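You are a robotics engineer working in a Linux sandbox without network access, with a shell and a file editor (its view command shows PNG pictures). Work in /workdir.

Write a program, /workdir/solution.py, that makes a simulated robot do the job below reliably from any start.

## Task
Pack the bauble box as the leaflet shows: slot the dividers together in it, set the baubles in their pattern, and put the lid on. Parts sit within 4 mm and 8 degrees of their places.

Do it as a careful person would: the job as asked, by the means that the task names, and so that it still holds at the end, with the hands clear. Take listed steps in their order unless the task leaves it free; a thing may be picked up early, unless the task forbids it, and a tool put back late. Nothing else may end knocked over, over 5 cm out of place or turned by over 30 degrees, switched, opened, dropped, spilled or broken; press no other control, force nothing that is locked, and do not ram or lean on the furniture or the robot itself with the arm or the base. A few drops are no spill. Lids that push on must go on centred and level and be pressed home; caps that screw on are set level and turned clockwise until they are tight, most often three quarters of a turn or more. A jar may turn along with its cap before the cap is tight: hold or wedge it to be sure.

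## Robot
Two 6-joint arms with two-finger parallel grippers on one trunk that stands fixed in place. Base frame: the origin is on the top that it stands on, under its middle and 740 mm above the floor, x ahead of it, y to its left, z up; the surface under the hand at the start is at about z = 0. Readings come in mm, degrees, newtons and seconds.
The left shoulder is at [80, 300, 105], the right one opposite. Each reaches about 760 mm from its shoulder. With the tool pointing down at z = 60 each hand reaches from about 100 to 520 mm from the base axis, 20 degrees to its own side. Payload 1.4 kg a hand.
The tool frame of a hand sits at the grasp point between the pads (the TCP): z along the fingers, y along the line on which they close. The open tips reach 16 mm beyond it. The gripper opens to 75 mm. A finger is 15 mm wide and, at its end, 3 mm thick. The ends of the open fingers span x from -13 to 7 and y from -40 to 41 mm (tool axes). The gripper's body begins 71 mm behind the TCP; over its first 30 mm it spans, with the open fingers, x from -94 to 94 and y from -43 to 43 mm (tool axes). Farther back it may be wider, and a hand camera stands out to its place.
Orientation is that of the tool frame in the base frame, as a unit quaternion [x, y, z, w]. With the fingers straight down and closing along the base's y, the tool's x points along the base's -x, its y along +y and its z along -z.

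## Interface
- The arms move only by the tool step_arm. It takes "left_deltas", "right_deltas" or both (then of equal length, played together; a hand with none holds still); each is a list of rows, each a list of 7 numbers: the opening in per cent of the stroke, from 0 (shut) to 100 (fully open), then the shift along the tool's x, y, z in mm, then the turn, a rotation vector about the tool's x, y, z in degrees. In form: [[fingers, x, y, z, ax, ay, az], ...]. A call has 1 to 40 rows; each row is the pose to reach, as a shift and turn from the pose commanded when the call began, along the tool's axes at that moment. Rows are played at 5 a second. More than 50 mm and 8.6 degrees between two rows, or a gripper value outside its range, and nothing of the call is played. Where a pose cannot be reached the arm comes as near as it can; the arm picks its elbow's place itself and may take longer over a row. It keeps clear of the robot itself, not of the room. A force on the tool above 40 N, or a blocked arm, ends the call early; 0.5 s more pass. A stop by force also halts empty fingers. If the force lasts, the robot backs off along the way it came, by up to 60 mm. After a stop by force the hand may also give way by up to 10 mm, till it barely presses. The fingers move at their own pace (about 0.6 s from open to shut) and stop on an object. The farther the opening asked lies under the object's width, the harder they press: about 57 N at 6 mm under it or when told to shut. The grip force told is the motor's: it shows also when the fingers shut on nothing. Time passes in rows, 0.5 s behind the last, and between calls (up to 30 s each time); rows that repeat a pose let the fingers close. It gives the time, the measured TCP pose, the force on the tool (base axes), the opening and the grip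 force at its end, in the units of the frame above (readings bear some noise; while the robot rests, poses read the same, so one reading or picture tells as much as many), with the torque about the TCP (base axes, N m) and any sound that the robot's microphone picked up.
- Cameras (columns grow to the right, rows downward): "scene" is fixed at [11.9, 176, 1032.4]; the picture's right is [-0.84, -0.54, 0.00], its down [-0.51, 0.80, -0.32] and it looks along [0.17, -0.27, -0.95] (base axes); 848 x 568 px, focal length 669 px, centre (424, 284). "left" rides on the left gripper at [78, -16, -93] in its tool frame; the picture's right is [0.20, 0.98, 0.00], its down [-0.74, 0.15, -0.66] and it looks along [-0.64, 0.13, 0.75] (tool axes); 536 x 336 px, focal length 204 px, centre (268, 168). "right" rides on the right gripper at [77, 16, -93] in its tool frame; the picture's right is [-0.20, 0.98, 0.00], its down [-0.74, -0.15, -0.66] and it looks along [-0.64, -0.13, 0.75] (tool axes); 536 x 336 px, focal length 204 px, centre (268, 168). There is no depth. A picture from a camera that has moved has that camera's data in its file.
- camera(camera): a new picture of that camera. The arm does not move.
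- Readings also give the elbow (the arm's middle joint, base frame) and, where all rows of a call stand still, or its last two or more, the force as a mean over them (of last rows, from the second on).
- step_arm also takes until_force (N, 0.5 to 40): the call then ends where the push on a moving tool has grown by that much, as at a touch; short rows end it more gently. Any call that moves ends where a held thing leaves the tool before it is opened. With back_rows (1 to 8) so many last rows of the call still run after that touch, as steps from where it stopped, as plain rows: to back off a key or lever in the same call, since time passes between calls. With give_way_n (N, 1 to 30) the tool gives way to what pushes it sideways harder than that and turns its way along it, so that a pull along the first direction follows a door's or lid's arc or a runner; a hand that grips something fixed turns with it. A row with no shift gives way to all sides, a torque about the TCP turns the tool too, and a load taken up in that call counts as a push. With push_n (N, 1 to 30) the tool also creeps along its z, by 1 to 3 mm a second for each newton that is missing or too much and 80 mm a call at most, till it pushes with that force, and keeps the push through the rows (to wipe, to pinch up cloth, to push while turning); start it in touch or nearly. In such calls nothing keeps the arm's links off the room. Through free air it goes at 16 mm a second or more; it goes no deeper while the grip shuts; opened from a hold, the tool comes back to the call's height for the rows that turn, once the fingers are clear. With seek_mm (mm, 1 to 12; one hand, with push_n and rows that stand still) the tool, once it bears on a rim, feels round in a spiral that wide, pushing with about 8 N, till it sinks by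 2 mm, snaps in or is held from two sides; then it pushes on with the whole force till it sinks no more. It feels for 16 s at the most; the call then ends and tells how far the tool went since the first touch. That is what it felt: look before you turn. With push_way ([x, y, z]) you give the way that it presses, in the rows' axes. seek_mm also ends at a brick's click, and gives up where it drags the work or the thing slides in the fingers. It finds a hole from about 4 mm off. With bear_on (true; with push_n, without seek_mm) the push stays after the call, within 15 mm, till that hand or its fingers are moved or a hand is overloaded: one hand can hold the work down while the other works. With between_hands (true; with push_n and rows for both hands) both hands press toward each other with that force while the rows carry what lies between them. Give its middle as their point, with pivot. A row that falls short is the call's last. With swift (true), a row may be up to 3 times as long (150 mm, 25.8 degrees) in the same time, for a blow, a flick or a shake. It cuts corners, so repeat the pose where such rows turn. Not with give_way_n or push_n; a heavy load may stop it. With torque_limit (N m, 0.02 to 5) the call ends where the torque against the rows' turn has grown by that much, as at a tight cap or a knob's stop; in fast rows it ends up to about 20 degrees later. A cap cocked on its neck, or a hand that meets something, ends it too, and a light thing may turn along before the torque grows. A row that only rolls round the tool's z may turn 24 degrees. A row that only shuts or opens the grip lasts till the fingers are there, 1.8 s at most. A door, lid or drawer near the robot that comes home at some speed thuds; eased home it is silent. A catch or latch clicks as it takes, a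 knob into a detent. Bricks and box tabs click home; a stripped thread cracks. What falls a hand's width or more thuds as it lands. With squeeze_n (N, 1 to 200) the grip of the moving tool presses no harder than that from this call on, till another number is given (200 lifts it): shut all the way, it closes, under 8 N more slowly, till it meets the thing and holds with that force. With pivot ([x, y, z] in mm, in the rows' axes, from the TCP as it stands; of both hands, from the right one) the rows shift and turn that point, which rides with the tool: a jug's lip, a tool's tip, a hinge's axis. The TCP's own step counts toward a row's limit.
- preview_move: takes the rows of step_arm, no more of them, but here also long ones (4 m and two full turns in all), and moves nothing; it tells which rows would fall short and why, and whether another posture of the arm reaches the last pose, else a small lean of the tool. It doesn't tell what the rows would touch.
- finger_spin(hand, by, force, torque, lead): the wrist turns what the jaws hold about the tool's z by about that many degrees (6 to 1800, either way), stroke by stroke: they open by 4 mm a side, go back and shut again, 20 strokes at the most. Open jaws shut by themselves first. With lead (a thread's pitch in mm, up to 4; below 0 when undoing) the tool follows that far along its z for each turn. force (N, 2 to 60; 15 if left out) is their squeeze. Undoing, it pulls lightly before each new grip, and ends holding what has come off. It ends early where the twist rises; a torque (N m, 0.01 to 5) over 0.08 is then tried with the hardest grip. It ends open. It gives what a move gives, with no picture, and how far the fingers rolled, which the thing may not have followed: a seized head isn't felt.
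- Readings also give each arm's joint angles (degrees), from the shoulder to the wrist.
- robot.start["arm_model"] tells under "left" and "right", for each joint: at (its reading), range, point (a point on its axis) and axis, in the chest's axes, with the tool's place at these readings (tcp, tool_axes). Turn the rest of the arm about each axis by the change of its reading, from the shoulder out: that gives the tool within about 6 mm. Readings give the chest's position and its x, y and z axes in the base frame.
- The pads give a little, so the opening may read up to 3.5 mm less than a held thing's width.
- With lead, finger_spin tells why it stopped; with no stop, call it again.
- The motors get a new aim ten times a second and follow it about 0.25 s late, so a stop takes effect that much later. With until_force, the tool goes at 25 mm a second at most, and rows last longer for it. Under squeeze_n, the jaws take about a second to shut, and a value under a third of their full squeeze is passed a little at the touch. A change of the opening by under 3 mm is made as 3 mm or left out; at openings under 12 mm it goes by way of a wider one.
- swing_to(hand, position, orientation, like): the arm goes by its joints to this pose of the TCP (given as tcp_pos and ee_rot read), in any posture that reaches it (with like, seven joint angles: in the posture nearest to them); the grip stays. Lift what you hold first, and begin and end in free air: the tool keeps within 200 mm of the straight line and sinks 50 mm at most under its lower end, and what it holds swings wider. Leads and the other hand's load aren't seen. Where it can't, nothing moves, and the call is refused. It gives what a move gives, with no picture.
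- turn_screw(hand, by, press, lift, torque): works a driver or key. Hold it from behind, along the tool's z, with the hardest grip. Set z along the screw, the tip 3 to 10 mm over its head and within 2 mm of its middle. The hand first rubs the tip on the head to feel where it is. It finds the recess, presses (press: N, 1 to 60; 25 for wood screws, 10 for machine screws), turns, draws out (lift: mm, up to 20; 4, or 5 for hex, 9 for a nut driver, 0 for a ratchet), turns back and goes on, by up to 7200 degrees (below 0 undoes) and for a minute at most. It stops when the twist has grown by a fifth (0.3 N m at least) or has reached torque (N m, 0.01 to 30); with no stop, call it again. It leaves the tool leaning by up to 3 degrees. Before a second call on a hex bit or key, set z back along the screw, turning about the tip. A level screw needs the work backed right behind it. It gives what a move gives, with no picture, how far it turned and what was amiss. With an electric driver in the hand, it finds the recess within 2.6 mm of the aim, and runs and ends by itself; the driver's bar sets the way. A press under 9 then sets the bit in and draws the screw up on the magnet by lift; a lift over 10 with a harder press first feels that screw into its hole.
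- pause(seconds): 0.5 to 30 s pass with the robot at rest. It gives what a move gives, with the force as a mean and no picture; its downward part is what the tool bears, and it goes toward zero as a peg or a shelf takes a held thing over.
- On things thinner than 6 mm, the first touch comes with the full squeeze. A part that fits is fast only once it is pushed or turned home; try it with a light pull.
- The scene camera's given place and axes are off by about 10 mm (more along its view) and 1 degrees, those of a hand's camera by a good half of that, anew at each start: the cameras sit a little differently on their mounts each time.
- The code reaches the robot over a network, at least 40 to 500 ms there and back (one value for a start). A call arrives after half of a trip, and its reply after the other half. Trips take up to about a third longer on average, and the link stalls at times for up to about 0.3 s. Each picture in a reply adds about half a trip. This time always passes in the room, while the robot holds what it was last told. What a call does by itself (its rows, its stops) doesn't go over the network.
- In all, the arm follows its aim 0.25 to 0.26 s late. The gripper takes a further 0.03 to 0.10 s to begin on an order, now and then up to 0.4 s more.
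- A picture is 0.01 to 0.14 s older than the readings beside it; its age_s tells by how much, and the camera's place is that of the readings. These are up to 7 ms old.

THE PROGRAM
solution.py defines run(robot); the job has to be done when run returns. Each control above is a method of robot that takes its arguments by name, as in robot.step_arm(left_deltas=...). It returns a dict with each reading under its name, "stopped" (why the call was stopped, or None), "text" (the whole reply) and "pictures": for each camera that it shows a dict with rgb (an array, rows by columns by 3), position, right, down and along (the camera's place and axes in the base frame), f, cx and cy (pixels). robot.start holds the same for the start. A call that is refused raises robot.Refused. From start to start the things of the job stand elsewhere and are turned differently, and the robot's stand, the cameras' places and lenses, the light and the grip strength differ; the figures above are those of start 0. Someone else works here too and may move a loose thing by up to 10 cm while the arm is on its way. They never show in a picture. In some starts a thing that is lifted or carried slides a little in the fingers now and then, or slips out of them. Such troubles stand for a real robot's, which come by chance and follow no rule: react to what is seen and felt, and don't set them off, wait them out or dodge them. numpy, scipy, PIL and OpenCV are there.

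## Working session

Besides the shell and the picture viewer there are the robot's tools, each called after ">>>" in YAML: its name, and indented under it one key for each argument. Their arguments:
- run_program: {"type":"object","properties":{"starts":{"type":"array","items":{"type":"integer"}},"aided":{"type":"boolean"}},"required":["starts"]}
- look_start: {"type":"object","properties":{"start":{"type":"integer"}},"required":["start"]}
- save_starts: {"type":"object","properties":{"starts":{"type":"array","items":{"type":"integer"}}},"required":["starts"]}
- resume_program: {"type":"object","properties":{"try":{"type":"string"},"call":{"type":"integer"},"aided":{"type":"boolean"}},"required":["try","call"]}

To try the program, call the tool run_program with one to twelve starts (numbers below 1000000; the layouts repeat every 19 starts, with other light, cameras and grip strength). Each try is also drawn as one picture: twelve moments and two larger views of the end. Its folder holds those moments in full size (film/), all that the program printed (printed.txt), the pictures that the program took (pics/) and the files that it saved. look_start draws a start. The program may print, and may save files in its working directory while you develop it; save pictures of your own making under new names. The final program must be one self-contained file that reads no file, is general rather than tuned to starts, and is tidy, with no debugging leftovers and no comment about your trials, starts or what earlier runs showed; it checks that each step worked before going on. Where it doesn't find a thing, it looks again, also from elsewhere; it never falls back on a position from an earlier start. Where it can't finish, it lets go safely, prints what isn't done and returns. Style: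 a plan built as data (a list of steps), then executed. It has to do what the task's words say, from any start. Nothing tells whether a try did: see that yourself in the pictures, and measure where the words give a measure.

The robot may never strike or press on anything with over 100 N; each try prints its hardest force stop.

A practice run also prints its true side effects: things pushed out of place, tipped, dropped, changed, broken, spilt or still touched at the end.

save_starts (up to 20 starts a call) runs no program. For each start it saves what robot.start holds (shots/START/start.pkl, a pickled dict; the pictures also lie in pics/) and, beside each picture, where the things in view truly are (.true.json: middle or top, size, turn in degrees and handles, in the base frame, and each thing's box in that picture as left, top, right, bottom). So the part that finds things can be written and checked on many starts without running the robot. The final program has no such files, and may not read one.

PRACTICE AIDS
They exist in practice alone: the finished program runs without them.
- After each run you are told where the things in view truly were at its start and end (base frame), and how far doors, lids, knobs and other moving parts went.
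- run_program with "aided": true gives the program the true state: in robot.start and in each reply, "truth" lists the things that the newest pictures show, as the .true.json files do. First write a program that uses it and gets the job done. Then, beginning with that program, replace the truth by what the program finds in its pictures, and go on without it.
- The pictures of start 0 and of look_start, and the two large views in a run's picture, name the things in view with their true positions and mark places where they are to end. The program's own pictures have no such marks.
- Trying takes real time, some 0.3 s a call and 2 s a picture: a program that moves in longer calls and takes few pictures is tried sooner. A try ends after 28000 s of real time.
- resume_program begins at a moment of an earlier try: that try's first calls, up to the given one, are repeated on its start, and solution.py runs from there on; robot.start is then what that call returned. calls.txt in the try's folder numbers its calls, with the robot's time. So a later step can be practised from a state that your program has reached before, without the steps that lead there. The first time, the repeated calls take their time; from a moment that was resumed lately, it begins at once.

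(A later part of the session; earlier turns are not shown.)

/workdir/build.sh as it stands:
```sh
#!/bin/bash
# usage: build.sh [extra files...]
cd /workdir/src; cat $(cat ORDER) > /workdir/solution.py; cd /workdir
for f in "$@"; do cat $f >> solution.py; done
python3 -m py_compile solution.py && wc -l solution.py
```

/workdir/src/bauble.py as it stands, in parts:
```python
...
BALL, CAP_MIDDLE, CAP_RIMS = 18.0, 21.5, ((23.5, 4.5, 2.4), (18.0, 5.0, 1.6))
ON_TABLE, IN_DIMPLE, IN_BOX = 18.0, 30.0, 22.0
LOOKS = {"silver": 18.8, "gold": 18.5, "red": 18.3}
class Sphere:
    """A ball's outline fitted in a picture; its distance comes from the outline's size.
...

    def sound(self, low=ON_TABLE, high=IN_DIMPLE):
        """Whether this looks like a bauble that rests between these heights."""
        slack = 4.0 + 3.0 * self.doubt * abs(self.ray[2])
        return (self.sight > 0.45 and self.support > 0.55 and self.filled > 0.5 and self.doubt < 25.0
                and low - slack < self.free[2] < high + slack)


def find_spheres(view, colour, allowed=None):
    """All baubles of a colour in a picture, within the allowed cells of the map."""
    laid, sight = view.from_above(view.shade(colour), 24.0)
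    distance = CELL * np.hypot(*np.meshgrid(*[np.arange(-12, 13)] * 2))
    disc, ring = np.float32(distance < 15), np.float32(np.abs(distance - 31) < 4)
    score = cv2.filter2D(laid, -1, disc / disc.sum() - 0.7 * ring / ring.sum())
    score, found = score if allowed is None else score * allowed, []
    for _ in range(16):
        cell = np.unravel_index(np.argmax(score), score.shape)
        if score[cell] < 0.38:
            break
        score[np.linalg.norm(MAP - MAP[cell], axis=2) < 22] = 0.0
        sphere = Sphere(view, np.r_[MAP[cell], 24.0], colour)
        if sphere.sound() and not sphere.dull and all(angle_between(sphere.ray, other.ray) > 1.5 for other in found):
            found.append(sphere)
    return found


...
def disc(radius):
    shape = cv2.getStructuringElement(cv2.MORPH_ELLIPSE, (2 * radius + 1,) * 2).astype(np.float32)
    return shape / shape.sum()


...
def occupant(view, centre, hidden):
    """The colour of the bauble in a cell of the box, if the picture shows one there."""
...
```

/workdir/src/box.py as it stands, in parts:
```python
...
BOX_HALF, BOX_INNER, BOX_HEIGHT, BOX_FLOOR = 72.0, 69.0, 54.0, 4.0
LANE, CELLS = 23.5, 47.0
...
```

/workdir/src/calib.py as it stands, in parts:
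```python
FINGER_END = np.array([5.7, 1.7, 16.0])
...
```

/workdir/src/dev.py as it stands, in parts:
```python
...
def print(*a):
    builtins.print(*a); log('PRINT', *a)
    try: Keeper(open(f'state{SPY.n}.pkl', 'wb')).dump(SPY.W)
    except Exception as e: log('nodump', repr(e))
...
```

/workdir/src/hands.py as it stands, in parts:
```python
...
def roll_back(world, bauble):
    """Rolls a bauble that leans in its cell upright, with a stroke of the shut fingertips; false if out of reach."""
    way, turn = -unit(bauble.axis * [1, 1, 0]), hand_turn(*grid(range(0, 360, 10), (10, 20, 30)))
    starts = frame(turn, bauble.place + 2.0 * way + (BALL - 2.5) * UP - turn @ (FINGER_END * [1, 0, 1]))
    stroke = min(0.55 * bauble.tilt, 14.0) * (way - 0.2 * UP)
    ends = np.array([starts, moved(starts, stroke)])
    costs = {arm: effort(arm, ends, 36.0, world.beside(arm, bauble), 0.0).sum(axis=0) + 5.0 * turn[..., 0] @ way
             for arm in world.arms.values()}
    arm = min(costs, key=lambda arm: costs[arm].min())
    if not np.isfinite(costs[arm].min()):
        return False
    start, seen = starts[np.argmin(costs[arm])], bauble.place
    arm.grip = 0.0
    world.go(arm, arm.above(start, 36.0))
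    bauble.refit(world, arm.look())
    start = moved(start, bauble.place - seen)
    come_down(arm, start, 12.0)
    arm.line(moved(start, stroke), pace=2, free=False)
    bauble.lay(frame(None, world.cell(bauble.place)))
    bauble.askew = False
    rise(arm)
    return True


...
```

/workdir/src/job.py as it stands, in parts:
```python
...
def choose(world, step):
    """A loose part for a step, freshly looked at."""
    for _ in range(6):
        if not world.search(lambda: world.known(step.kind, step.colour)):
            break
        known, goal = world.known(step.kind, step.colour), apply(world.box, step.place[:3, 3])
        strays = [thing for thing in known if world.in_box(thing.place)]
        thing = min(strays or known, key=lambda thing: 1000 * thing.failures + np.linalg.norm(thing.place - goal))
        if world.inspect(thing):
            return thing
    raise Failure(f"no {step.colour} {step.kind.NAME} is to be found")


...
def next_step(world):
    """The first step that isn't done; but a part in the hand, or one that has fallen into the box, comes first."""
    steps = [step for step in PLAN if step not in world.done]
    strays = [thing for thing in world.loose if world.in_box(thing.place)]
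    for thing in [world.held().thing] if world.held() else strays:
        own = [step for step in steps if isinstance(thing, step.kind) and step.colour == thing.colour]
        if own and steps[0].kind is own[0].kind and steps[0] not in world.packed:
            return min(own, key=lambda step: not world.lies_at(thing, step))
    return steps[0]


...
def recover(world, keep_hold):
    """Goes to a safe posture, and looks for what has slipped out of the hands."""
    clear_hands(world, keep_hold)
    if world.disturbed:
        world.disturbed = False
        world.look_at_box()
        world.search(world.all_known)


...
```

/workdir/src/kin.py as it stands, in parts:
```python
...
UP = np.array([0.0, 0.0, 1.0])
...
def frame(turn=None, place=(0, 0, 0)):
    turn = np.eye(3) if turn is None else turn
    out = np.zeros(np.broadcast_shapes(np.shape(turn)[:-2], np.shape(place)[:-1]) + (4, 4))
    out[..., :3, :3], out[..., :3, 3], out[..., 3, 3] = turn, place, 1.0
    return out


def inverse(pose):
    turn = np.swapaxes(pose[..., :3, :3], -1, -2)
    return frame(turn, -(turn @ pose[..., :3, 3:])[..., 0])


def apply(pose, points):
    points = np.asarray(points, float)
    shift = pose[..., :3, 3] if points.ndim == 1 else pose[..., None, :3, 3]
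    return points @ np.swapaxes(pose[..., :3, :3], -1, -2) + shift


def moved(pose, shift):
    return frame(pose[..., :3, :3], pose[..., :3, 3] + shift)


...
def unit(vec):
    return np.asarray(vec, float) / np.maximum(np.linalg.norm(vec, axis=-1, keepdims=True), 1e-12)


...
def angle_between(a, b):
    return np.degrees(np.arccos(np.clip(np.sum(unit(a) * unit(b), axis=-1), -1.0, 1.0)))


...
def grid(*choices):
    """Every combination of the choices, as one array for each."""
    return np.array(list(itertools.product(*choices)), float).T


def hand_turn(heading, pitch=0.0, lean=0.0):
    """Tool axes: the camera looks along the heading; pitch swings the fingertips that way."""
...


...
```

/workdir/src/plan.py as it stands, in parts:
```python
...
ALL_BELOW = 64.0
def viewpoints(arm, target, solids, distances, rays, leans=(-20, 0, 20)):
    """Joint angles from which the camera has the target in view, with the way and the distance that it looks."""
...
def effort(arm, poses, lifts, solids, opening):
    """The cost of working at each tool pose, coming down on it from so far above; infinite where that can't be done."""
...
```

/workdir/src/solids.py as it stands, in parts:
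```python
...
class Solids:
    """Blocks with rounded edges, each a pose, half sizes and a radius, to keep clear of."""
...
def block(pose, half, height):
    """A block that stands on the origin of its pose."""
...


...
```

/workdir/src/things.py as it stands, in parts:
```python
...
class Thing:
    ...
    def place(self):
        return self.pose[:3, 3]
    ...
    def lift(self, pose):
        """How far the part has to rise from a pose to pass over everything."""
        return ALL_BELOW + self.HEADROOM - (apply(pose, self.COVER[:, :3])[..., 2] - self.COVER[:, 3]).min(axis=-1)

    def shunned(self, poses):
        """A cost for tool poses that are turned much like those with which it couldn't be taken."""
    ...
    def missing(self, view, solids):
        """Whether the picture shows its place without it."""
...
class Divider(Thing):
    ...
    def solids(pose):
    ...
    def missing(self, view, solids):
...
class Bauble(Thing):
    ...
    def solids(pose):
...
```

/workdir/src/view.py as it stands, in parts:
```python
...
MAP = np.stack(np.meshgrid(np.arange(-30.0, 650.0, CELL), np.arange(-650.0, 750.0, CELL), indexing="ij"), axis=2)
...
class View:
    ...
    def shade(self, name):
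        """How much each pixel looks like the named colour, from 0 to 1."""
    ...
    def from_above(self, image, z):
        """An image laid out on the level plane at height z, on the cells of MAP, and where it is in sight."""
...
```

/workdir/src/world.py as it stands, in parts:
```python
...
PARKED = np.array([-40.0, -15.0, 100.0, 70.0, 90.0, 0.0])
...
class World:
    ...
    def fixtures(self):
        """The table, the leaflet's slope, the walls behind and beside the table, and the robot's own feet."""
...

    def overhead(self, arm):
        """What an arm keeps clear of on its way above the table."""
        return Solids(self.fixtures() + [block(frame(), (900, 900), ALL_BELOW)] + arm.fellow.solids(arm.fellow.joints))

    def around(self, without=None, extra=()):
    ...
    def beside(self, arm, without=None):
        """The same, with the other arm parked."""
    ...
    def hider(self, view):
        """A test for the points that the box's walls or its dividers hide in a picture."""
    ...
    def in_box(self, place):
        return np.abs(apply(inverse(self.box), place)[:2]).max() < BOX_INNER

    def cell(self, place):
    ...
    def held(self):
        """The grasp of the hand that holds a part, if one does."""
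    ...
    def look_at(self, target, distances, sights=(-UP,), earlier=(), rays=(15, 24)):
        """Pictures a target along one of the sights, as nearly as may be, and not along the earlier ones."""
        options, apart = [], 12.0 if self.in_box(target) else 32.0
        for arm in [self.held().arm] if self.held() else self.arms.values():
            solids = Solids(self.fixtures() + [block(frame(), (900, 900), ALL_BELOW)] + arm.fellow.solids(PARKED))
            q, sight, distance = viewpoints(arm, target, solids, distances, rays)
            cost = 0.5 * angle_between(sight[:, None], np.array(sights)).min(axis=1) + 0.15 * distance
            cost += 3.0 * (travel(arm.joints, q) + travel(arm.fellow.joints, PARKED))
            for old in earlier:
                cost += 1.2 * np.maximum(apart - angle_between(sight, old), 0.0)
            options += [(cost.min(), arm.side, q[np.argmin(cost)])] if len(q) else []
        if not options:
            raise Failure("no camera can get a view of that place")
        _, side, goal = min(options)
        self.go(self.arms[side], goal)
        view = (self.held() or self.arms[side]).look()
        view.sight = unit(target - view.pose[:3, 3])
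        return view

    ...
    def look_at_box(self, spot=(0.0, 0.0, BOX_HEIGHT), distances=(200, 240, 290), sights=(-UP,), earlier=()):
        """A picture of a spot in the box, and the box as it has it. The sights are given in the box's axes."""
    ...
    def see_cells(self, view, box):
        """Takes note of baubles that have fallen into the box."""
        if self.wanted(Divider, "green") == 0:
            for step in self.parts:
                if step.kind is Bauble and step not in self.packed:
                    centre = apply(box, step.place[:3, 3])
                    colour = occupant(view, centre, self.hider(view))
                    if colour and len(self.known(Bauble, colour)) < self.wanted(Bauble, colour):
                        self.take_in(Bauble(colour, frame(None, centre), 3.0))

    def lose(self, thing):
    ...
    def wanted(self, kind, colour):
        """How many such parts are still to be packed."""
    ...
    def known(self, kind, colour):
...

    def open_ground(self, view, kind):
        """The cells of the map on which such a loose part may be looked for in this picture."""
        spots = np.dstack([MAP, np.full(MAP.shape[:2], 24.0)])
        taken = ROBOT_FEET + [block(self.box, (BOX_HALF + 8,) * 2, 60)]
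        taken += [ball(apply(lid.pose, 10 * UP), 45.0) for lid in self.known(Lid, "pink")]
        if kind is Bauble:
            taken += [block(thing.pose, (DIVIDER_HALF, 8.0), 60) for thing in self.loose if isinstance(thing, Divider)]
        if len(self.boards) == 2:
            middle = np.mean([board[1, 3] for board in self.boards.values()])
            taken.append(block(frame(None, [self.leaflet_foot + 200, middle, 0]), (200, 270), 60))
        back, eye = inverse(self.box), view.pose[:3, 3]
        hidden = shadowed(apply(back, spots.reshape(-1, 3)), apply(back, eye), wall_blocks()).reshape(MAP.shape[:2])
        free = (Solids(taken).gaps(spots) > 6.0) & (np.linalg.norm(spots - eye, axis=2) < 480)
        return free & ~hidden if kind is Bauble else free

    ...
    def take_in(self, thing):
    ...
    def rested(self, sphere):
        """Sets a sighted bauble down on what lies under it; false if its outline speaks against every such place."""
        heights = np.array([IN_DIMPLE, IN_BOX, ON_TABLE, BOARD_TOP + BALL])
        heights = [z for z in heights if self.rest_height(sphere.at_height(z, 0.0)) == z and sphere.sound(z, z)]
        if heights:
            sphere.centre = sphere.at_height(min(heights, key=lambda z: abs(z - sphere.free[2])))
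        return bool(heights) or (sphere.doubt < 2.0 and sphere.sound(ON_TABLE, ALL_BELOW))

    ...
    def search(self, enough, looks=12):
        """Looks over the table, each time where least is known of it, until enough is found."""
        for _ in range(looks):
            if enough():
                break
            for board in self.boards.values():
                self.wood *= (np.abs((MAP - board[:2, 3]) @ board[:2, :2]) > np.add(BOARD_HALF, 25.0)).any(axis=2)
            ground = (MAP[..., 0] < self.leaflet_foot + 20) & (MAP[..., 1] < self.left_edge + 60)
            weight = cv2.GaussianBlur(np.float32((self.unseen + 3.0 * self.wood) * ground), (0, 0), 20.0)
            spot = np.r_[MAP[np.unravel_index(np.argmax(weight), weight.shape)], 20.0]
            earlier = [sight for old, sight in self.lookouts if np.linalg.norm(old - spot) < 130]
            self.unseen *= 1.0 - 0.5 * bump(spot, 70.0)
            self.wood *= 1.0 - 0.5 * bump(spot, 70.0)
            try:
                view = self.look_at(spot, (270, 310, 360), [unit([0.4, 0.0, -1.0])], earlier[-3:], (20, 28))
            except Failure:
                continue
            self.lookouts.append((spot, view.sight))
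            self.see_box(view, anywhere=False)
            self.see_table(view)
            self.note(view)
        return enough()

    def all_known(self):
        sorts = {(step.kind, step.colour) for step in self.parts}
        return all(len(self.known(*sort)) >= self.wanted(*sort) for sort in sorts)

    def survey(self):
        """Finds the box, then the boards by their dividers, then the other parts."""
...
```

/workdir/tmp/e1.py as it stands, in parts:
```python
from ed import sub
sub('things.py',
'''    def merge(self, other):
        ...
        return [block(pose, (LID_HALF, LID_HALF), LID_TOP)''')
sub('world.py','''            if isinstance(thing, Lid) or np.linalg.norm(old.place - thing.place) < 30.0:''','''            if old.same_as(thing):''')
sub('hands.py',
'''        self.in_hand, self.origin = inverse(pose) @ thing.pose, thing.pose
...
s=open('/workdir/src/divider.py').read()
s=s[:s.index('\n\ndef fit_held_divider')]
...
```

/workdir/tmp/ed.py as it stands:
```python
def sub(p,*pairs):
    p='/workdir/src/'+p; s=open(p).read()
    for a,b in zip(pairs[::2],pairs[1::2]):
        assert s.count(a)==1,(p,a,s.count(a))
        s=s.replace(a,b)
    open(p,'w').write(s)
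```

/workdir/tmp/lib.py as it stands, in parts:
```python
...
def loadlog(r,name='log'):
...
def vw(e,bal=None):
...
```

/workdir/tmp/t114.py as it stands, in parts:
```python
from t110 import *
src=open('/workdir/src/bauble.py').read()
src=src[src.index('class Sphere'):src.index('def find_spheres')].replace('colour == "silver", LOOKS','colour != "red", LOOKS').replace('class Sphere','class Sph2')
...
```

```bash
cd /workdir/tmp; python3 - <<'EOF'
from ed import sub
sub('bauble.py','''def find_spheres(view, colour, allowed=None):
    """All baubles of a colour in a picture, within the allowed cells of the map."""
    laid, sight = view.from_above(view.shade(colour), 24.0)
''','''def find_spheres(view, colour, allowed, heights=(ON_TABLE, IN_DIMPLE)):
    """All baubles of a colour in a picture, within the allowed cells of the map and between two heights."""
    laid, _ = view.from_above(view.shade(colour), np.mean(heights))
''','''    score = cv2.filter2D(laid, -1, disc / disc.sum() - 0.7 * ring / ring.sum())
    score, found = score if allowed is None else score * allowed, []
''','''    score, found = cv2.filter2D(laid, -1, disc / disc.sum() - 0.7 * ring / ring.sum()) * allowed, []
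''','''        sphere = Sphere(view, np.r_[MAP[cell], 24.0], colour)
        if sphere.sound() and not sphere.dull and all(angle_between(sphere.ray, other.ray) > 1.5 for other in found):
''','''        sphere = Sphere(view, np.r_[MAP[cell], np.mean(heights)], colour)
        if sphere.sound(*heights) and not sphere.dull and all(angle_between(sphere.ray, old.ray) > 1.5 for old in found):
''','def sound(self, low=ON_TABLE, high=IN_DIMPLE):','def sound(self, low, high):',
'ON_TABLE, IN_DIMPLE, IN_BOX = 18.0, 30.0, 22.0','ON_TABLE, IN_DIMPLE, IN_BOX, PERCHED = 18.0, 30.0, 22.0, (52.0, 68.0)')
sub('things.py','''        """How far the part has to rise from a pose to pass over everything."""
        return ALL_BELOW + self.HEADROOM - (apply(pose, self.COVER[:, :3])[..., 2] - self.COVER[:, 3]).min(axis=-1)
''','''        """How far the part has to rise from a pose to pass over everything."""
        lowest = (apply(pose, self.COVER[:, :3])[..., 2] - self.COVER[:, 3]).min(axis=-1)
        return np.maximum(ALL_BELOW + self.HEADROOM - lowest, 36.0)
''')
sub('world.py','''    def overhead(self, arm):
        """What an arm keeps clear of on its way above the table."""
        return Solids(self.fixtures() + [block(frame(), (900, 900), ALL_BELOW)] + arm.fellow.solids(arm.fellow.joints))
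''','''    def overhead(self, arm, parked=False):
        """What an arm keeps clear of on its way above the table, with the other one where it is, or parked."""
        items = self.fixtures() + [block(frame(), (900, 900), ALL_BELOW)]
        items += [solid for thing in self.strays() for solid in thing.solids(thing.pose)]
        return Solids(items + arm.fellow.solids(PARKED if parked else arm.fellow.joints))
''','''        return np.abs(apply(inverse(self.box), place)[:2]).max() < BOX_INNER
''','''        return np.abs(apply(inverse(self.box), place)[:2]).max() < BOX_INNER and place[2] < 45.0

    def strays(self):
        """The loose parts that lie in the box or on it."""
        return [thing for thing in self.loose if np.abs(apply(inverse(self.box), thing.place)[:2]).max() < BOX_HALF + 4]
''','''            solids = Solids(self.fixtures() + [block(frame(), (900, 900), ALL_BELOW)] + arm.fellow.solids(PARKED))
            q, sight, distance = viewpoints(arm, target, solids, distances, rays)
''','''            q, sight, distance = viewpoints(arm, target, self.overhead(arm, parked=True), distances, rays)
''','''        """Takes note of baubles that have fallen into the box."""
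        if self.wanted(Divider, "green") == 0:
            for step in self.parts:
                if step.kind is Bauble and step not in self.packed:
                    centre = apply(box, step.place[:3, 3])
                    colour = occupant(view, centre, self.hider(view))
                    if colour and len(self.known(Bauble, colour)) < self.wanted(Bauble, colour):
                        self.take_in(Bauble(colour, frame(None, centre), 3.0))
''','''        """Takes note of baubles that have fallen onto the box or into it."""
        over = (np.abs((MAP - box[:2, 3]) @ box[:2, :2]) < BOX_HALF).all(axis=2)
        for colour in self.missed():
            for sphere in find_spheres(view, colour, over, PERCHED):
                if sphere.doubt < 3.0:
                    self.take_in(Bauble(colour, frame(None, sphere.centre), sphere.doubt / 2))
        for step in self.parts:
            if step.kind is Bauble and step not in self.packed:
                centre = apply(box, step.place[:3, 3])
                if (colour := occupant(view, centre, self.hider(view))) in self.missed():
                    self.take_in(Bauble(colour, frame(None, centre), 3.0))

    def missed(self):
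        """Once the dividers are in, the colours of which a bauble is missing."""
        return [colour for colour in LOOKS if self.lacks(Bauble, colour) and self.wanted(Divider, "green") == 0]
''','''    def open_ground(self, view, kind):''','''    def lacks(self, kind, colour):
        return len(self.known(kind, colour)) < self.wanted(kind, colour)

    def all_known(self):
        return not any(self.lacks(step.kind, step.colour) for step in self.parts)

    def open_ground(self, view, kind):''',
'''    def all_known(self):
        sorts = {(step.kind, step.colour) for step in self.parts}
        return all(len(self.known(*sort)) >= self.wanted(*sort) for sort in sorts)

''','',
'''        """Looks over the table, each time where least is known of it, until enough is found."""
''','''        """Looks into the box, then over the table, each time where least is known of it, until enough is found."""
        for spot in grid((-LANE, LANE), (-LANE, LANE), (IN_BOX,)).T:
            if self.missed() and not enough():
                self.look_at_box(spot)
''','(sphere.doubt < 2.0 and sphere.sound(ON_TABLE, ALL_BELOW))','(sphere.doubt < 3.0 and sphere.sound(ON_TABLE, PERCHED[1]))')
sub('job.py','strays = [thing for thing in known if world.in_box(thing.place)]','strays = [thing for thing in known if thing in world.strays()]',
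'''    strays = [thing for thing in world.loose if world.in_box(thing.place)]
    for thing in [world.held().thing] if world.held() else strays:
''','''    for thing in [world.held().thing] if world.held() else world.strays():
''','''        world.look_at_box()
        world.search(world.all_known)
''','''        world.search(world.all_known)
''')
sub('hands.py','''    way, turn = -unit(bauble.axis * [1, 1, 0]), hand_turn(*grid(range(0, 360, 10), (10, 20, 30)))
    starts = frame(turn, bauble.place + 2.0 * way + (BALL - 2.5) * UP - turn @ (FINGER_END * [1, 0, 1]))
    stroke = min(0.55 * bauble.tilt, 14.0) * (way - 0.2 * UP)
    ends = np.array([starts, moved(starts, stroke)])
    costs = {arm: effort(arm, ends, 36.0, world.beside(arm, bauble), 0.0).sum(axis=0) + 5.0 * turn[..., 0] @ way
             for arm in world.arms.values()}
''','''    heading, pitch, share = grid(range(0, 360, 10), (10, 20, 30), (1.0, 0.7, 0.45))
    way, turn = -unit(bauble.axis * [1, 1, 0]), hand_turn(heading, pitch)
    starts = frame(turn, bauble.place + 2.0 * way + (BALL - 2.5) * UP - turn @ (FINGER_END * [1, 0, 1]))
    strokes = np.outer(share * min(0.55 * bauble.tilt, 14.0), way - 0.2 * UP)
    ends, drawbacks = np.array([starts, moved(starts, strokes)]), 5.0 * turn[..., 0] @ way + 80.0 * (1.0 - share)
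    costs = {arm: effort(arm, ends, 36.0, world.beside(arm, bauble), 0.0).sum(axis=0) + drawbacks
             for arm in world.arms.values()}
''','start, seen = starts[np.argmin(costs[arm])], bauble.place','start, stroke, seen = starts[np.argmin(costs[arm])], strokes[np.argmin(costs[arm])], bauble.place')
EOF
grep -n "def moved" -A4 ../src/kin.py; grep -n "\.sound(" ../src/*.py;  awk 'length>120{print FILENAME": "FNR}' $(for f in $(cat ../src/ORDER); do echo ../src/$f; done)
cat > t116.py <<'EOF'
from lib import *
for run,idx,col in [(4722,[69,70,83,84],'gold'),(4723,[54,55,56,78,79,80],'gold'),(4720,range(89,106),'red')]:
    L=loadlog(run)
    for i in idx:
        v=vw(L[i]); box=L[i]['box']
        over = (np.abs((MAP - box[:2, 3]) @ box[:2, :2]) < BOX_HALF).all(axis=2)
        T=[t['centre'] for t in L[i]['truth'] if t['name'].endswith('bauble') and t['centre'][2]>45]
        print(run,i,L[i]['tag'],T,[(c,s.centre.round(),round(s.doubt,1)) for c in LOOKS for s in find_spheres(v,c,over,PERCHED)])
EOF
python3 t116.py
```

```text
74:def moved(pose, shift):
75-    return frame(pose[..., :3, :3], pose[..., :3, 3] + shift)
76-
77-
78-def twist(step):
../src/bauble.py:112:        if sphere.sound(*heights) and not sphere.dull and all(angle_between(sphere.ray, old.ray) > 1.5 for old in found):
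../src/world.py:286:        heights = [z for z in heights if self.rest_height(sphere.at_height(z, 0.0)) == z and sphere.sound(z, z)]
../src/world.py:289:        return bool(heights) or (sphere.doubt < 3.0 and sphere.sound(ON_TABLE, PERCHED[1]))
../src/bauble.py: 112
4722 69 recover [[366.0, 73.0, 75.0]] []
4722 70 recover/search [[366.0, 73.0, 75.0]] [('gold', array([368.,  73.,  67.]), np.float64(6.4))]
4722 83 do/bring_over [[366.0, 78.0, 74.0], [355.0, 103.0, 100.0]] [('gold', array([366.,  76.,  73.]), np.float64(1.9))]
4722 84 do/sits [] []
4723 54 recover [[272.0, 127.0, 57.0]] [('gold', array([273., 125.,  60.]), np.float64(2.5))]
4723 55 recover/search [[272.0, 127.0, 57.0]] [('silver', array([252.,  75.,  43.]), np.float64(5.4)), ('gold', array([276., 126.,  53.]), np.float64(5.8))]
4723 56 recover/search [[272.0, 127.0, 57.0]] [('gold', array([276., 129.,  55.]), np.float64(8.3))]
4723 78 do/bring_over [[272.0, 127.0, 57.0], [302.0, 99.0, 91.0]] [('gold', array([272., 127.,  60.]), np.float64(1.7))]
4723 79 do/sits [[272.0, 127.0, 57.0]] [('gold', array([273., 125.,  61.]), np.float64(2.0))]
4723 80 do/search [[272.0, 127.0, 57.0]] [('gold', array([272., 126.,  60.]), np.float64(4.0))]
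4720 89 recover [] []
4720 90 recover/search [] []
4720 91 recover/search [] []
4720 92 recover/search [] [('gold', array([313., 227.,  30.]), np.float64(6.5))]
4720 93 recover/search [] []
4720 94 recover/search [] []
4720 95 recover/search [] []
4720 96 recover/search [] []
4720 97 recover/search [] []
4720 98 recover/search [] []
4720 99 recover/search [] []
4720 100 recover/search [] []
4720 101 do/inspect [] []
4720 102 do/pick [] []
4720 103 do/pick [] []
4720 104 do/bring_over [[249.0, 146.0, 87.0]] []
4720 105 do/bring_over [[248.0, 150.0, 89.0]] []
```

```bash
cd /workdir/tmp; python3 - <<'EOF'
from ed import sub
sub('bauble.py','''        if sphere.sound(*heights) and not sphere.dull and all(angle_between(sphere.ray, old.ray) > 1.5 for old in found):
''','''        new = all(angle_between(sphere.ray, other.ray) > 1.5 for other in found)
        if new and sphere.sound(*heights) and not sphere.dull:
''')
EOF
python3 t44.py "[0,5]" | cut -c1-200; cd ..; ./build.sh src/dev.py src/inj.py
```

```text
0 [ 242. -104.] rL6 rL5 gR5 gR5 sR4 gR0 ~gR4 gR0 gR1 gR0 rR0 rR0 rR0 rR0 pL4 t 506 pics 88 cpu 6
5 [352.  47.] rL3 rL4 gR6 gR10 ~sR54 ~sR6 sR1 gR2 gR1 gR1 gR2 rR2 rR1 rR1 rR4 pL2 t 564 pics 93 cpu 8
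2650 solution.py
```

>>> run_program:
  starts: [120,122,123,125,126,127]
  aided: true

```text
start 120: the program ran to its end; ended at 1636 s after 1108 calls; force stops 0; side effects: none; picture: runs/048_start120/film.png
truly, at the start (base frame, mm): bauble box middle [308.0, 183.0, 27.0], turned 79.0 degrees; red divider middle [423.0, 467.0, 26.0], turned -86.0 degrees; red divider middle [470.0, 470.0, 26.0], turned -86.0 degrees; green divider middle [412.0, -20.0, 26.0], turned -90.0 degrees; green divider middle [460.0, -20.0, 26.0], turned -90.0 degrees; silver bauble middle [142.0, -9.0, 21.0], turned -45.0 degrees; gold bauble middle [147.0, -98.0, 21.0], turned -6.0 degrees; gold bauble middle [153.0, 56.0, 21.0], turned -10.0 degrees; gold bauble middle [302.0, -172.0, 17.0], turned -180.0 degrees; gold bauble middle [292.0, 44.0, 33.0], turned -90.0 degrees; red bauble middle [292.0, -20.0, 33.0], turned -90.0 degrees; red bauble middle [354.0, 44.0, 33.0], turned -90.0 degrees; red bauble middle [292.0, -84.0, 33.0], turned -90.0 degrees; red bauble middle [354.0, -20.0, 33.0], turned -90.0 degrees; window lid middle [309.0, 369.0, 37.0], turned -83.0 degrees; parts board middle [351.0, 461.0, 8.0], turned -86.0 degrees
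truly, at the end (base frame, mm): bauble box middle [305.0, 184.0, 27.0], turned 79.0 degrees; red divider middle [328.0, 179.0, 24.0], turned -101.0 degrees; red divider middle [283.0, 188.0, 24.0], turned -100.0 degrees; green divider middle [302.0, 161.0, 24.0], turned -13.0 degrees; green divider middle [310.0, 206.0, 24.0], turned -11.0 degrees; silver bauble middle [305.0, 184.0, 25.0], turned 7.0 degrees; gold bauble middle [300.0, 136.0, 25.0], turned -9.0 degrees; gold bauble middle [259.0, 192.0, 25.0], turned 30.0 degrees; gold bauble middle [351.0, 174.0, 25.0], turned 11.0 degrees; gold bauble middle [312.0, 229.0, 25.0], turned -52.0 degrees; red bauble middle [250.0, 150.0, 23.0], turned -28.0 degrees; red bauble middle [266.0, 238.0, 25.0], turned -68.0 degrees; red bauble middle [360.0, 221.0, 25.0], turned -42.0 degrees; red bauble middle [342.0, 128.0, 25.0], turned -15.0 degrees; window lid middle [305.0, 183.0, 58.0], turned -100.0 degrees; parts board middle [351.0, 461.0, 8.0], turned -86.0 degrees
gold bauble at the first side: injected slip
gold bauble at the third side: injected slip
gold bauble at the third side: the gold bauble at the third side doesn't sit right
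gold bauble at the third side: the gold bauble at the third side doesn't sit right
gold bauble at the third side: the gold bauble at the third side doesn't sit right
gold bauble at the third side: the gold bauble at the third side doesn't sit right
gold bauble at the third side: the gold bauble at the third side doesn't sit right
red bauble in the second corner: injected slip
red bauble in the second corner: the red bauble in the second corner doesn't sit right
red bauble in the second corner: the red bauble in the second corner doesn't sit right
red bauble in the second corner: the red bauble in the second corner doesn't sit right
red bauble in the second corner: the red bauble in the second corner doesn't sit right
red bauble in the second corner: the red bauble in the second corner doesn't sit right
red bauble in the third corner: injected slip
pink lid on the box: injected slip
Not done: gold bauble at the third side; red bauble in the second corner
end t 1636.2 pics 271

start 122: the program ran to its end; ended at 1315 s after 832 calls; force stops 0; side effects: none; picture: runs/048_start122/film.png
truly, at the start (base frame, mm): bauble box middle [350.0, 145.0, 27.0], turned -93.0 degrees; red divider middle [407.0, 364.0, 26.0], turned -93.0 degrees; red divider middle [455.0, 361.0, 26.0], turned -93.0 degrees; green divider middle [412.0, -120.0, 26.0], turned -90.0 degrees; green divider middle [460.0, -120.0, 26.0], turned -90.0 degrees; silver bauble middle [164.0, -152.0, 21.0], turned -4.0 degrees; gold bauble middle [135.0, -7.0, 21.0], turned -165.0 degrees; gold bauble middle [166.0, -81.0, 21.0], turned -167.0 degrees; gold bauble middle [354.0, -184.0, 33.0], turned -90.0 degrees; gold bauble middle [292.0, -56.0, 33.0], turned -90.0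 degrees; red bauble middle [292.0, -120.0, 33.0], turned -90.0 degrees; red bauble middle [354.0, -56.0, 33.0], turned -90.0 degrees; red bauble middle [292.0, -184.0, 33.0], turned -90.0 degrees; red bauble middle [354.0, -120.0, 33.0], turned -90.0 degrees; window lid middle [267.0, 396.0, 37.0], turned -150.0 degrees; parts board middle [335.0, 368.0, 8.0], turned -93.0 degrees
truly, at the end (base frame, mm): bauble box middle [353.0, 145.0, 27.0], turned -93.0 degrees; red divider middle [375.0, 143.0, 24.0], turned 87.0 degrees; red divider middle [330.0, 147.0, 24.0], turned 87.0 degrees; green divider middle [351.0, 122.0, 24.0], turned -6.0 degrees; green divider middle [354.0, 168.0, 24.0], turned -4.0 degrees; silver bauble middle [352.0, 145.0, 25.0], turned 22.0 degrees; gold bauble middle [305.0, 148.0, 25.0], turned -116.0 degrees; gold bauble middle [352.0, 98.0, 25.0], turned -118.0 degrees; gold bauble middle [398.0, 142.0, 25.0], turned -51.0 degrees; gold bauble middle [355.0, 192.0, 25.0], turned -53.0 degrees; red bauble middle [308.0, 105.0, 25.0], turned -8.0 degrees; red bauble middle [308.0, 195.0, 25.0], turned -66.0 degrees; red bauble middle [401.0, 191.0, 25.0], turned -43.0 degrees; red bauble middle [397.0, 95.0, 25.0], turned -82.0 degrees; window lid middle [353.0, 144.0, 58.0], turned 177.0 degrees; parts board middle [335.0, 368.0, 8.0], turned -93.0 degrees
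gold bauble at the first side: injected slip
gold bauble at the third side: injected slip
red bauble in the second corner: injected slip
red bauble in the second corner: the red bauble in the second corner doesn't sit right
red bauble in the second corner: the red bauble in the second corner doesn't sit right
red bauble in the second corner: the red bauble in the second corner doesn't sit right
red bauble in the second corner: the red bauble in the second corner doesn't sit right
red bauble in the second corner: the red bauble in the second corner doesn't sit right
red bauble in the third corner: injected slip
pink lid on the box: injected slip
Not done: red bauble in the second corner
end t 1314.6 pics 173

start 123: the program ran to its end; ended at 1419 s after 926 calls; force stops 0; side effects: none; picture: runs/048_start123/film.png
truly, at the start (base frame, mm): bauble box middle [277.0, 138.0, 27.0], turned 124.0 degrees; red divider middle [415.0, 405.0, 26.0], turned -78.0 degrees; red divider middle [462.0, 415.0, 26.0], turned -78.0 degrees; green divider middle [418.0, -111.0, 26.0], turned -90.0 degrees; green divider middle [466.0, -111.0, 26.0], turned -90.0 degrees; silver bauble middle [132.0, -198.0, 21.0], turned -92.0 degrees; gold bauble middle [158.0, -131.0, 21.0], turned 3.0 degrees; gold bauble middle [137.0, -58.0, 21.0], turned 165.0 degrees; gold bauble middle [406.0, -264.0, 17.0], turned 95.0 degrees; gold bauble middle [297.0, -48.0, 33.0], turned -90.0 degrees; red bauble middle [298.0, -112.0, 33.0], turned -90.0 degrees; red bauble middle [359.0, -48.0, 33.0], turned -90.0 degrees; red bauble middle [298.0, -176.0, 33.0], turned -90.0 degrees; red bauble middle [360.0, -112.0, 33.0], turned -90.0 degrees; window lid middle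 [282.0, 474.0, 37.0], turned 161.0 degrees; parts board middle [345.0, 391.0, 8.0], turned -78.0 degrees
truly, at the end (base frame, mm): bauble box middle [277.0, 138.0, 27.0], turned 124.0 degrees; red divider middle [296.0, 151.0, 24.0], turned 124.0 degrees; red divider middle [258.0, 125.0, 24.0], turned 124.0 degrees; green divider middle [290.0, 119.0, 24.0], turned -146.0 degrees; green divider middle [264.0, 157.0, 24.0], turned -146.0 degrees; silver bauble middle [276.0, 137.0, 25.0], turned -8.0 degrees; gold bauble middle [305.0, 98.0, 25.0], turned 10.0 degrees; gold bauble middle [237.0, 112.0, 25.0], turned -162.0 degrees; gold bauble middle [316.0, 164.0, 25.0], turned 88.0 degrees; gold bauble middle [250.0, 177.0, 25.0], turned -66.0 degrees; red bauble middle [264.0, 72.0, 23.0], turned -145.0 degrees; red bauble middle [212.0, 150.0, 25.0], turned -86.0 degrees; red bauble middle [287.0, 203.0, 25.0], turned -56.0 degrees; red bauble middle [342.0, 126.0, 25.0], turned -72.0 degrees; window lid middle [277.0, 139.0, 58.0], turned 124.0 degrees; parts board middle [345.0, 391.0, 8.0], turned -78.0 degrees
green divider in the first notches: injected slip
gold bauble at the first side: injected slip
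gold bauble at the third side: injected slip
red bauble in the second corner: injected slip
red bauble in the second corner: the red bauble in the second corner doesn't sit right
red bauble in the second corner: the red bauble in the second corner doesn't sit right
red bauble in the second corner: the red bauble in the second corner doesn't sit right
red bauble in the second corner: the red bauble in the second corner doesn't sit right
red bauble in the second corner: the red bauble in the second corner doesn't sit right
red bauble in the third corner: injected slip
pink lid on the box: injected slip
Not done: red bauble in the second corner
end t 1419.3 pics 216

start 125: the program ran to its end; ended at 1551 s after 1004 calls; force stops 0; side effects: none; picture: runs/048_start125/film.png
truly, at the start (base frame, mm): bauble box middle [261.0, 35.0, 27.0], turned 75.0 degrees; red divider middle [402.0, 289.0, 26.0], turned -100.0 degrees; red divider middle [449.0, 280.0, 26.0], turned -100.0 degrees; green divider middle [412.0, -220.0, 26.0], turned -90.0 degrees; green divider middle [460.0, -220.0, 26.0], turned -90.0 degrees; silver bauble middle [142.0, -327.0, 21.0], turned -100.0 degrees; gold bauble middle [230.0, -156.0, 33.0], turned -90.0 degrees; gold bauble middle [156.0, -201.0, 21.0], turned -38.0 degrees; gold bauble middle [354.0, -284.0, 33.0], turned -90.0 degrees; gold bauble middle [292.0, -156.0, 33.0], turned -90.0 degrees; red bauble middle [292.0, -220.0, 33.0], turned -90.0 degrees; red bauble middle [449.0, -61.0, 17.0], turned -162.0 degrees; red bauble middle [292.0, -284.0, 33.0], turned -90.0 degrees; red bauble middle [394.0, -387.0, 17.0], turned -127.0 degrees; window lid middle [288.0, 366.0, 37.0], turned 113.0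 degrees; parts board middle [331.0, 301.0, 8.0], turned -100.0 degrees
truly, at the end (base frame, mm): bauble box middle [261.0, 36.0, 27.0], turned 75.0 degrees; red divider middle [282.0, 30.0, 24.0], turned 75.0 degrees; red divider middle [238.0, 41.0, 24.0], turned 75.0 degrees; green divider middle [254.0, 14.0, 24.0], turned -15.0 degrees; green divider middle [266.0, 58.0, 24.0], turned -13.0 degrees; silver bauble middle [261.0, 36.0, 25.0], turned 15.0 degrees; gold bauble middle [215.0, 49.0, 25.0], turned -66.0 degrees; gold bauble middle [299.0, 21.0, 23.0], turned -109.0 degrees; gold bauble middle [249.0, -9.0, 25.0], turned -35.0 degrees; gold bauble middle [273.0, 81.0, 25.0], turned -55.0 degrees; red bauble middle [227.0, 95.0, 25.0], turned -45.0 degrees; red bauble middle [294.0, -21.0, 25.0], turned -69.0 degrees; red bauble middle [204.0, 4.0, 25.0], turned -37.0 degrees; red bauble middle [319.0, 70.0, 25.0], turned -65.0 degrees; window lid middle [261.0, 36.0, 58.0], turned 75.0 degrees; parts board middle [331.0, 301.0, 8.0], turned -100.0 degrees
green divider in the first notches: injected slip
gold bauble at the first side: injected slip
gold bauble at the third side: injected slip
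gold bauble at the fourth side: the gold bauble at the fourth side doesn't sit right
gold bauble at the fourth side: the gold bauble at the fourth side doesn't sit right
gold bauble at the fourth side: the gold bauble at the fourth side doesn't sit right
gold bauble at the fourth side: the gold bauble at the fourth side doesn't sit right
gold bauble at the fourth side: the gold bauble at the fourth side doesn't sit right
red bauble in the first corner: the red bauble doesn't lie as it did
red bauble in the first corner: no hand can take the red bauble to its place
red bauble in the second corner: injected slip
red bauble in the third corner: no hand can take the red bauble to its place
red bauble in the third corner: injected slip
pink lid on the box: injected slip
pink lid on the box: the pink lid is gone
Not done: gold bauble at the fourth side
end t 1550.7 pics 260

start 126: the program ran to its end; ended at 1379 s after 702 calls; force stops 0; side effects: none; picture: runs/048_start126/film.png
truly, at the start (base frame, mm): bauble box middle [272.0, 119.0, 27.0], turned -51.0 degrees; red divider middle [411.0, 365.0, 26.0], turned -90.0 degrees; red divider middle [459.0, 365.0, 26.0], turned -90.0 degrees; green divider middle [412.0, -120.0, 26.0], turned -90.0 degrees; green divider middle [460.0, -120.0, 26.0], turned -90.0 degrees; silver bauble middle [136.0, -201.0, 17.0], turned 107.0 degrees; gold bauble middle [152.0, -32.0, 21.0], turned 128.0 degrees; gold bauble middle [145.0, -114.0, 21.0], turned 112.0 degrees; gold bauble middle [470.0, -273.0, 18.0], turned 125.0 degrees; gold bauble middle [292.0, -56.0, 33.0], turned -90.0 degrees; red bauble middle [292.0, -120.0, 33.0], turned -90.0 degrees; red bauble middle [354.0, -56.0, 33.0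], turned -90.0 degrees; red bauble middle [292.0, -184.0, 33.0], turned -90.0 degrees; red bauble middle [354.0, -120.0, 33.0], turned -90.0 degrees; window lid middle [274.0, 456.0, 37.0], turned 8.0 degrees; parts board middle [339.0, 365.0, 8.0], turned -90.0 degrees
truly, at the end (base frame, mm): bauble box middle [269.0, 116.0, 27.0], turned -52.0 degrees; red divider middle [287.0, 130.0, 24.0], turned 128.0 degrees; red divider middle [250.0, 102.0, 24.0], turned 128.0 degrees; green divider middle [283.0, 98.0, 24.0], turned -142.0 degrees; green divider middle [255.0, 134.0, 24.0], turned -143.0 degrees; silver bauble middle [268.0, 115.0, 25.0], turned -44.0 degrees; gold bauble middle [240.0, 151.0, 25.0], turned 156.0 degrees; gold bauble middle [297.0, 79.0, 25.0], turned -37.0 degrees; gold bauble middle [305.0, 145.0, 25.0], turned -127.0 degrees; gold bauble middle [231.0, 89.0, 25.0], turned -73.0 degrees; red bauble middle [260.0, 50.0, 25.0], turned 159.0 degrees; red bauble middle [204.0, 124.0, 25.0], turned -63.0 degrees; red bauble middle [277.0, 183.0, 25.0], turned -53.0 degrees; red bauble middle [334.0, 108.0, 25.0], turned -66.0 degrees; window lid middle [269.0, 116.0, 58.0], turned -52.0 degrees; parts board middle [339.0, 365.0, 8.0], turned -90.0 degrees
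gold bauble at the first side: injected slip
gold bauble at the third side: injected slip
red bauble in the second corner: injected slip
red bauble in the third corner: injected slip
pink lid on the box: injected slip
The box is packed.
end t 1378.7 pics 160

start 127: the program ran to its end; ended at 1156 s after 647 calls; force stops 0; side effects: none; picture: runs/048_start127/film.png
truly, at the start (base frame, mm): bauble box middle [341.0, 234.0, 27.0], turned 111.0 degrees; red divider middle [429.0, 470.0, 26.0], turned -87.0 degrees; red divider middle [477.0, 473.0, 26.0], turned -87.0 degrees; green divider middle [421.0, -59.0, 26.0], turned -89.0 degrees; green divider middle [469.0, -58.0, 26.0], turned -89.0 degrees; silver bauble middle [172.0, -94.0, 21.0], turned -64.0 degrees; gold bauble middle [162.0, -29.0, 21.0], turned -62.0 degrees; gold bauble middle [239.0, -61.0, 33.0], turned -89.0 degrees; gold bauble middle [363.0, -123.0, 33.0], turned -89.0 degrees; gold bauble middle [300.0, 4.0, 33.0], turned -89.0 degrees; red bauble middle [301.0, -60.0, 33.0], turned -89.0 degrees; red bauble middle [362.0, 5.0, 33.0], turned -89.0 degrees; red bauble middle [301.0, -124.0, 33.0], turned -89.0 degrees; red bauble middle [363.0, -59.0, 33.0], turned -89.0 degrees; window lid middle [269.0, 558.0, 33.0], turned -75.0 degrees; parts board middle [357.0, 466.0, 8.0], turned -87.0 degrees
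truly, at the end (base frame, mm): bauble box middle [340.0, 233.0, 27.0], turned 111.0 degrees; red divider middle [362.0, 240.0, 24.0], turned 110.0 degrees; red divider middle [319.0, 224.0, 24.0], turned 110.0 degrees; green divider middle [348.0, 210.0, 24.0], turned 21.0 degrees; green divider middle [333.0, 254.0, 24.0], turned 21.0 degrees; silver bauble middle [341.0, 233.0, 25.0], turned -5.0 degrees; gold bauble middle [296.0, 216.0, 25.0], turned -15.0 degrees; gold bauble middle [359.0, 188.0, 25.0], turned -69.0 degrees; gold bauble middle [383.0, 249.0, 25.0], turned -49.0 degrees; gold bauble middle [323.0, 274.0, 25.0], turned -40.0 degrees; red bauble middle [311.0, 173.0, 25.0], turned -60.0 degrees; red bauble middle [279.0, 261.0, 25.0], turned -57.0 degrees; red bauble middle [367.0, 293.0, 25.0], turned -20.0 degrees; red bauble middle [400.0, 204.0, 25.0], turned -20.0 degrees; window lid middle [340.0, 232.0, 58.0], turned -159.0 degrees; parts board middle [357.0, 466.0, 8.0], turned -87.0 degrees
green divider in the first notches: injected slip
gold bauble at the first side: injected slip
gold bauble at the third side: injected slip
red bauble in the second corner: injected slip
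red bauble in the third corner: injected slip
red bauble in the third corner: the fingers don't get down to the red bauble
pink lid on the box: injected slip
The box is packed.
end t 1156.1 pics 143
```

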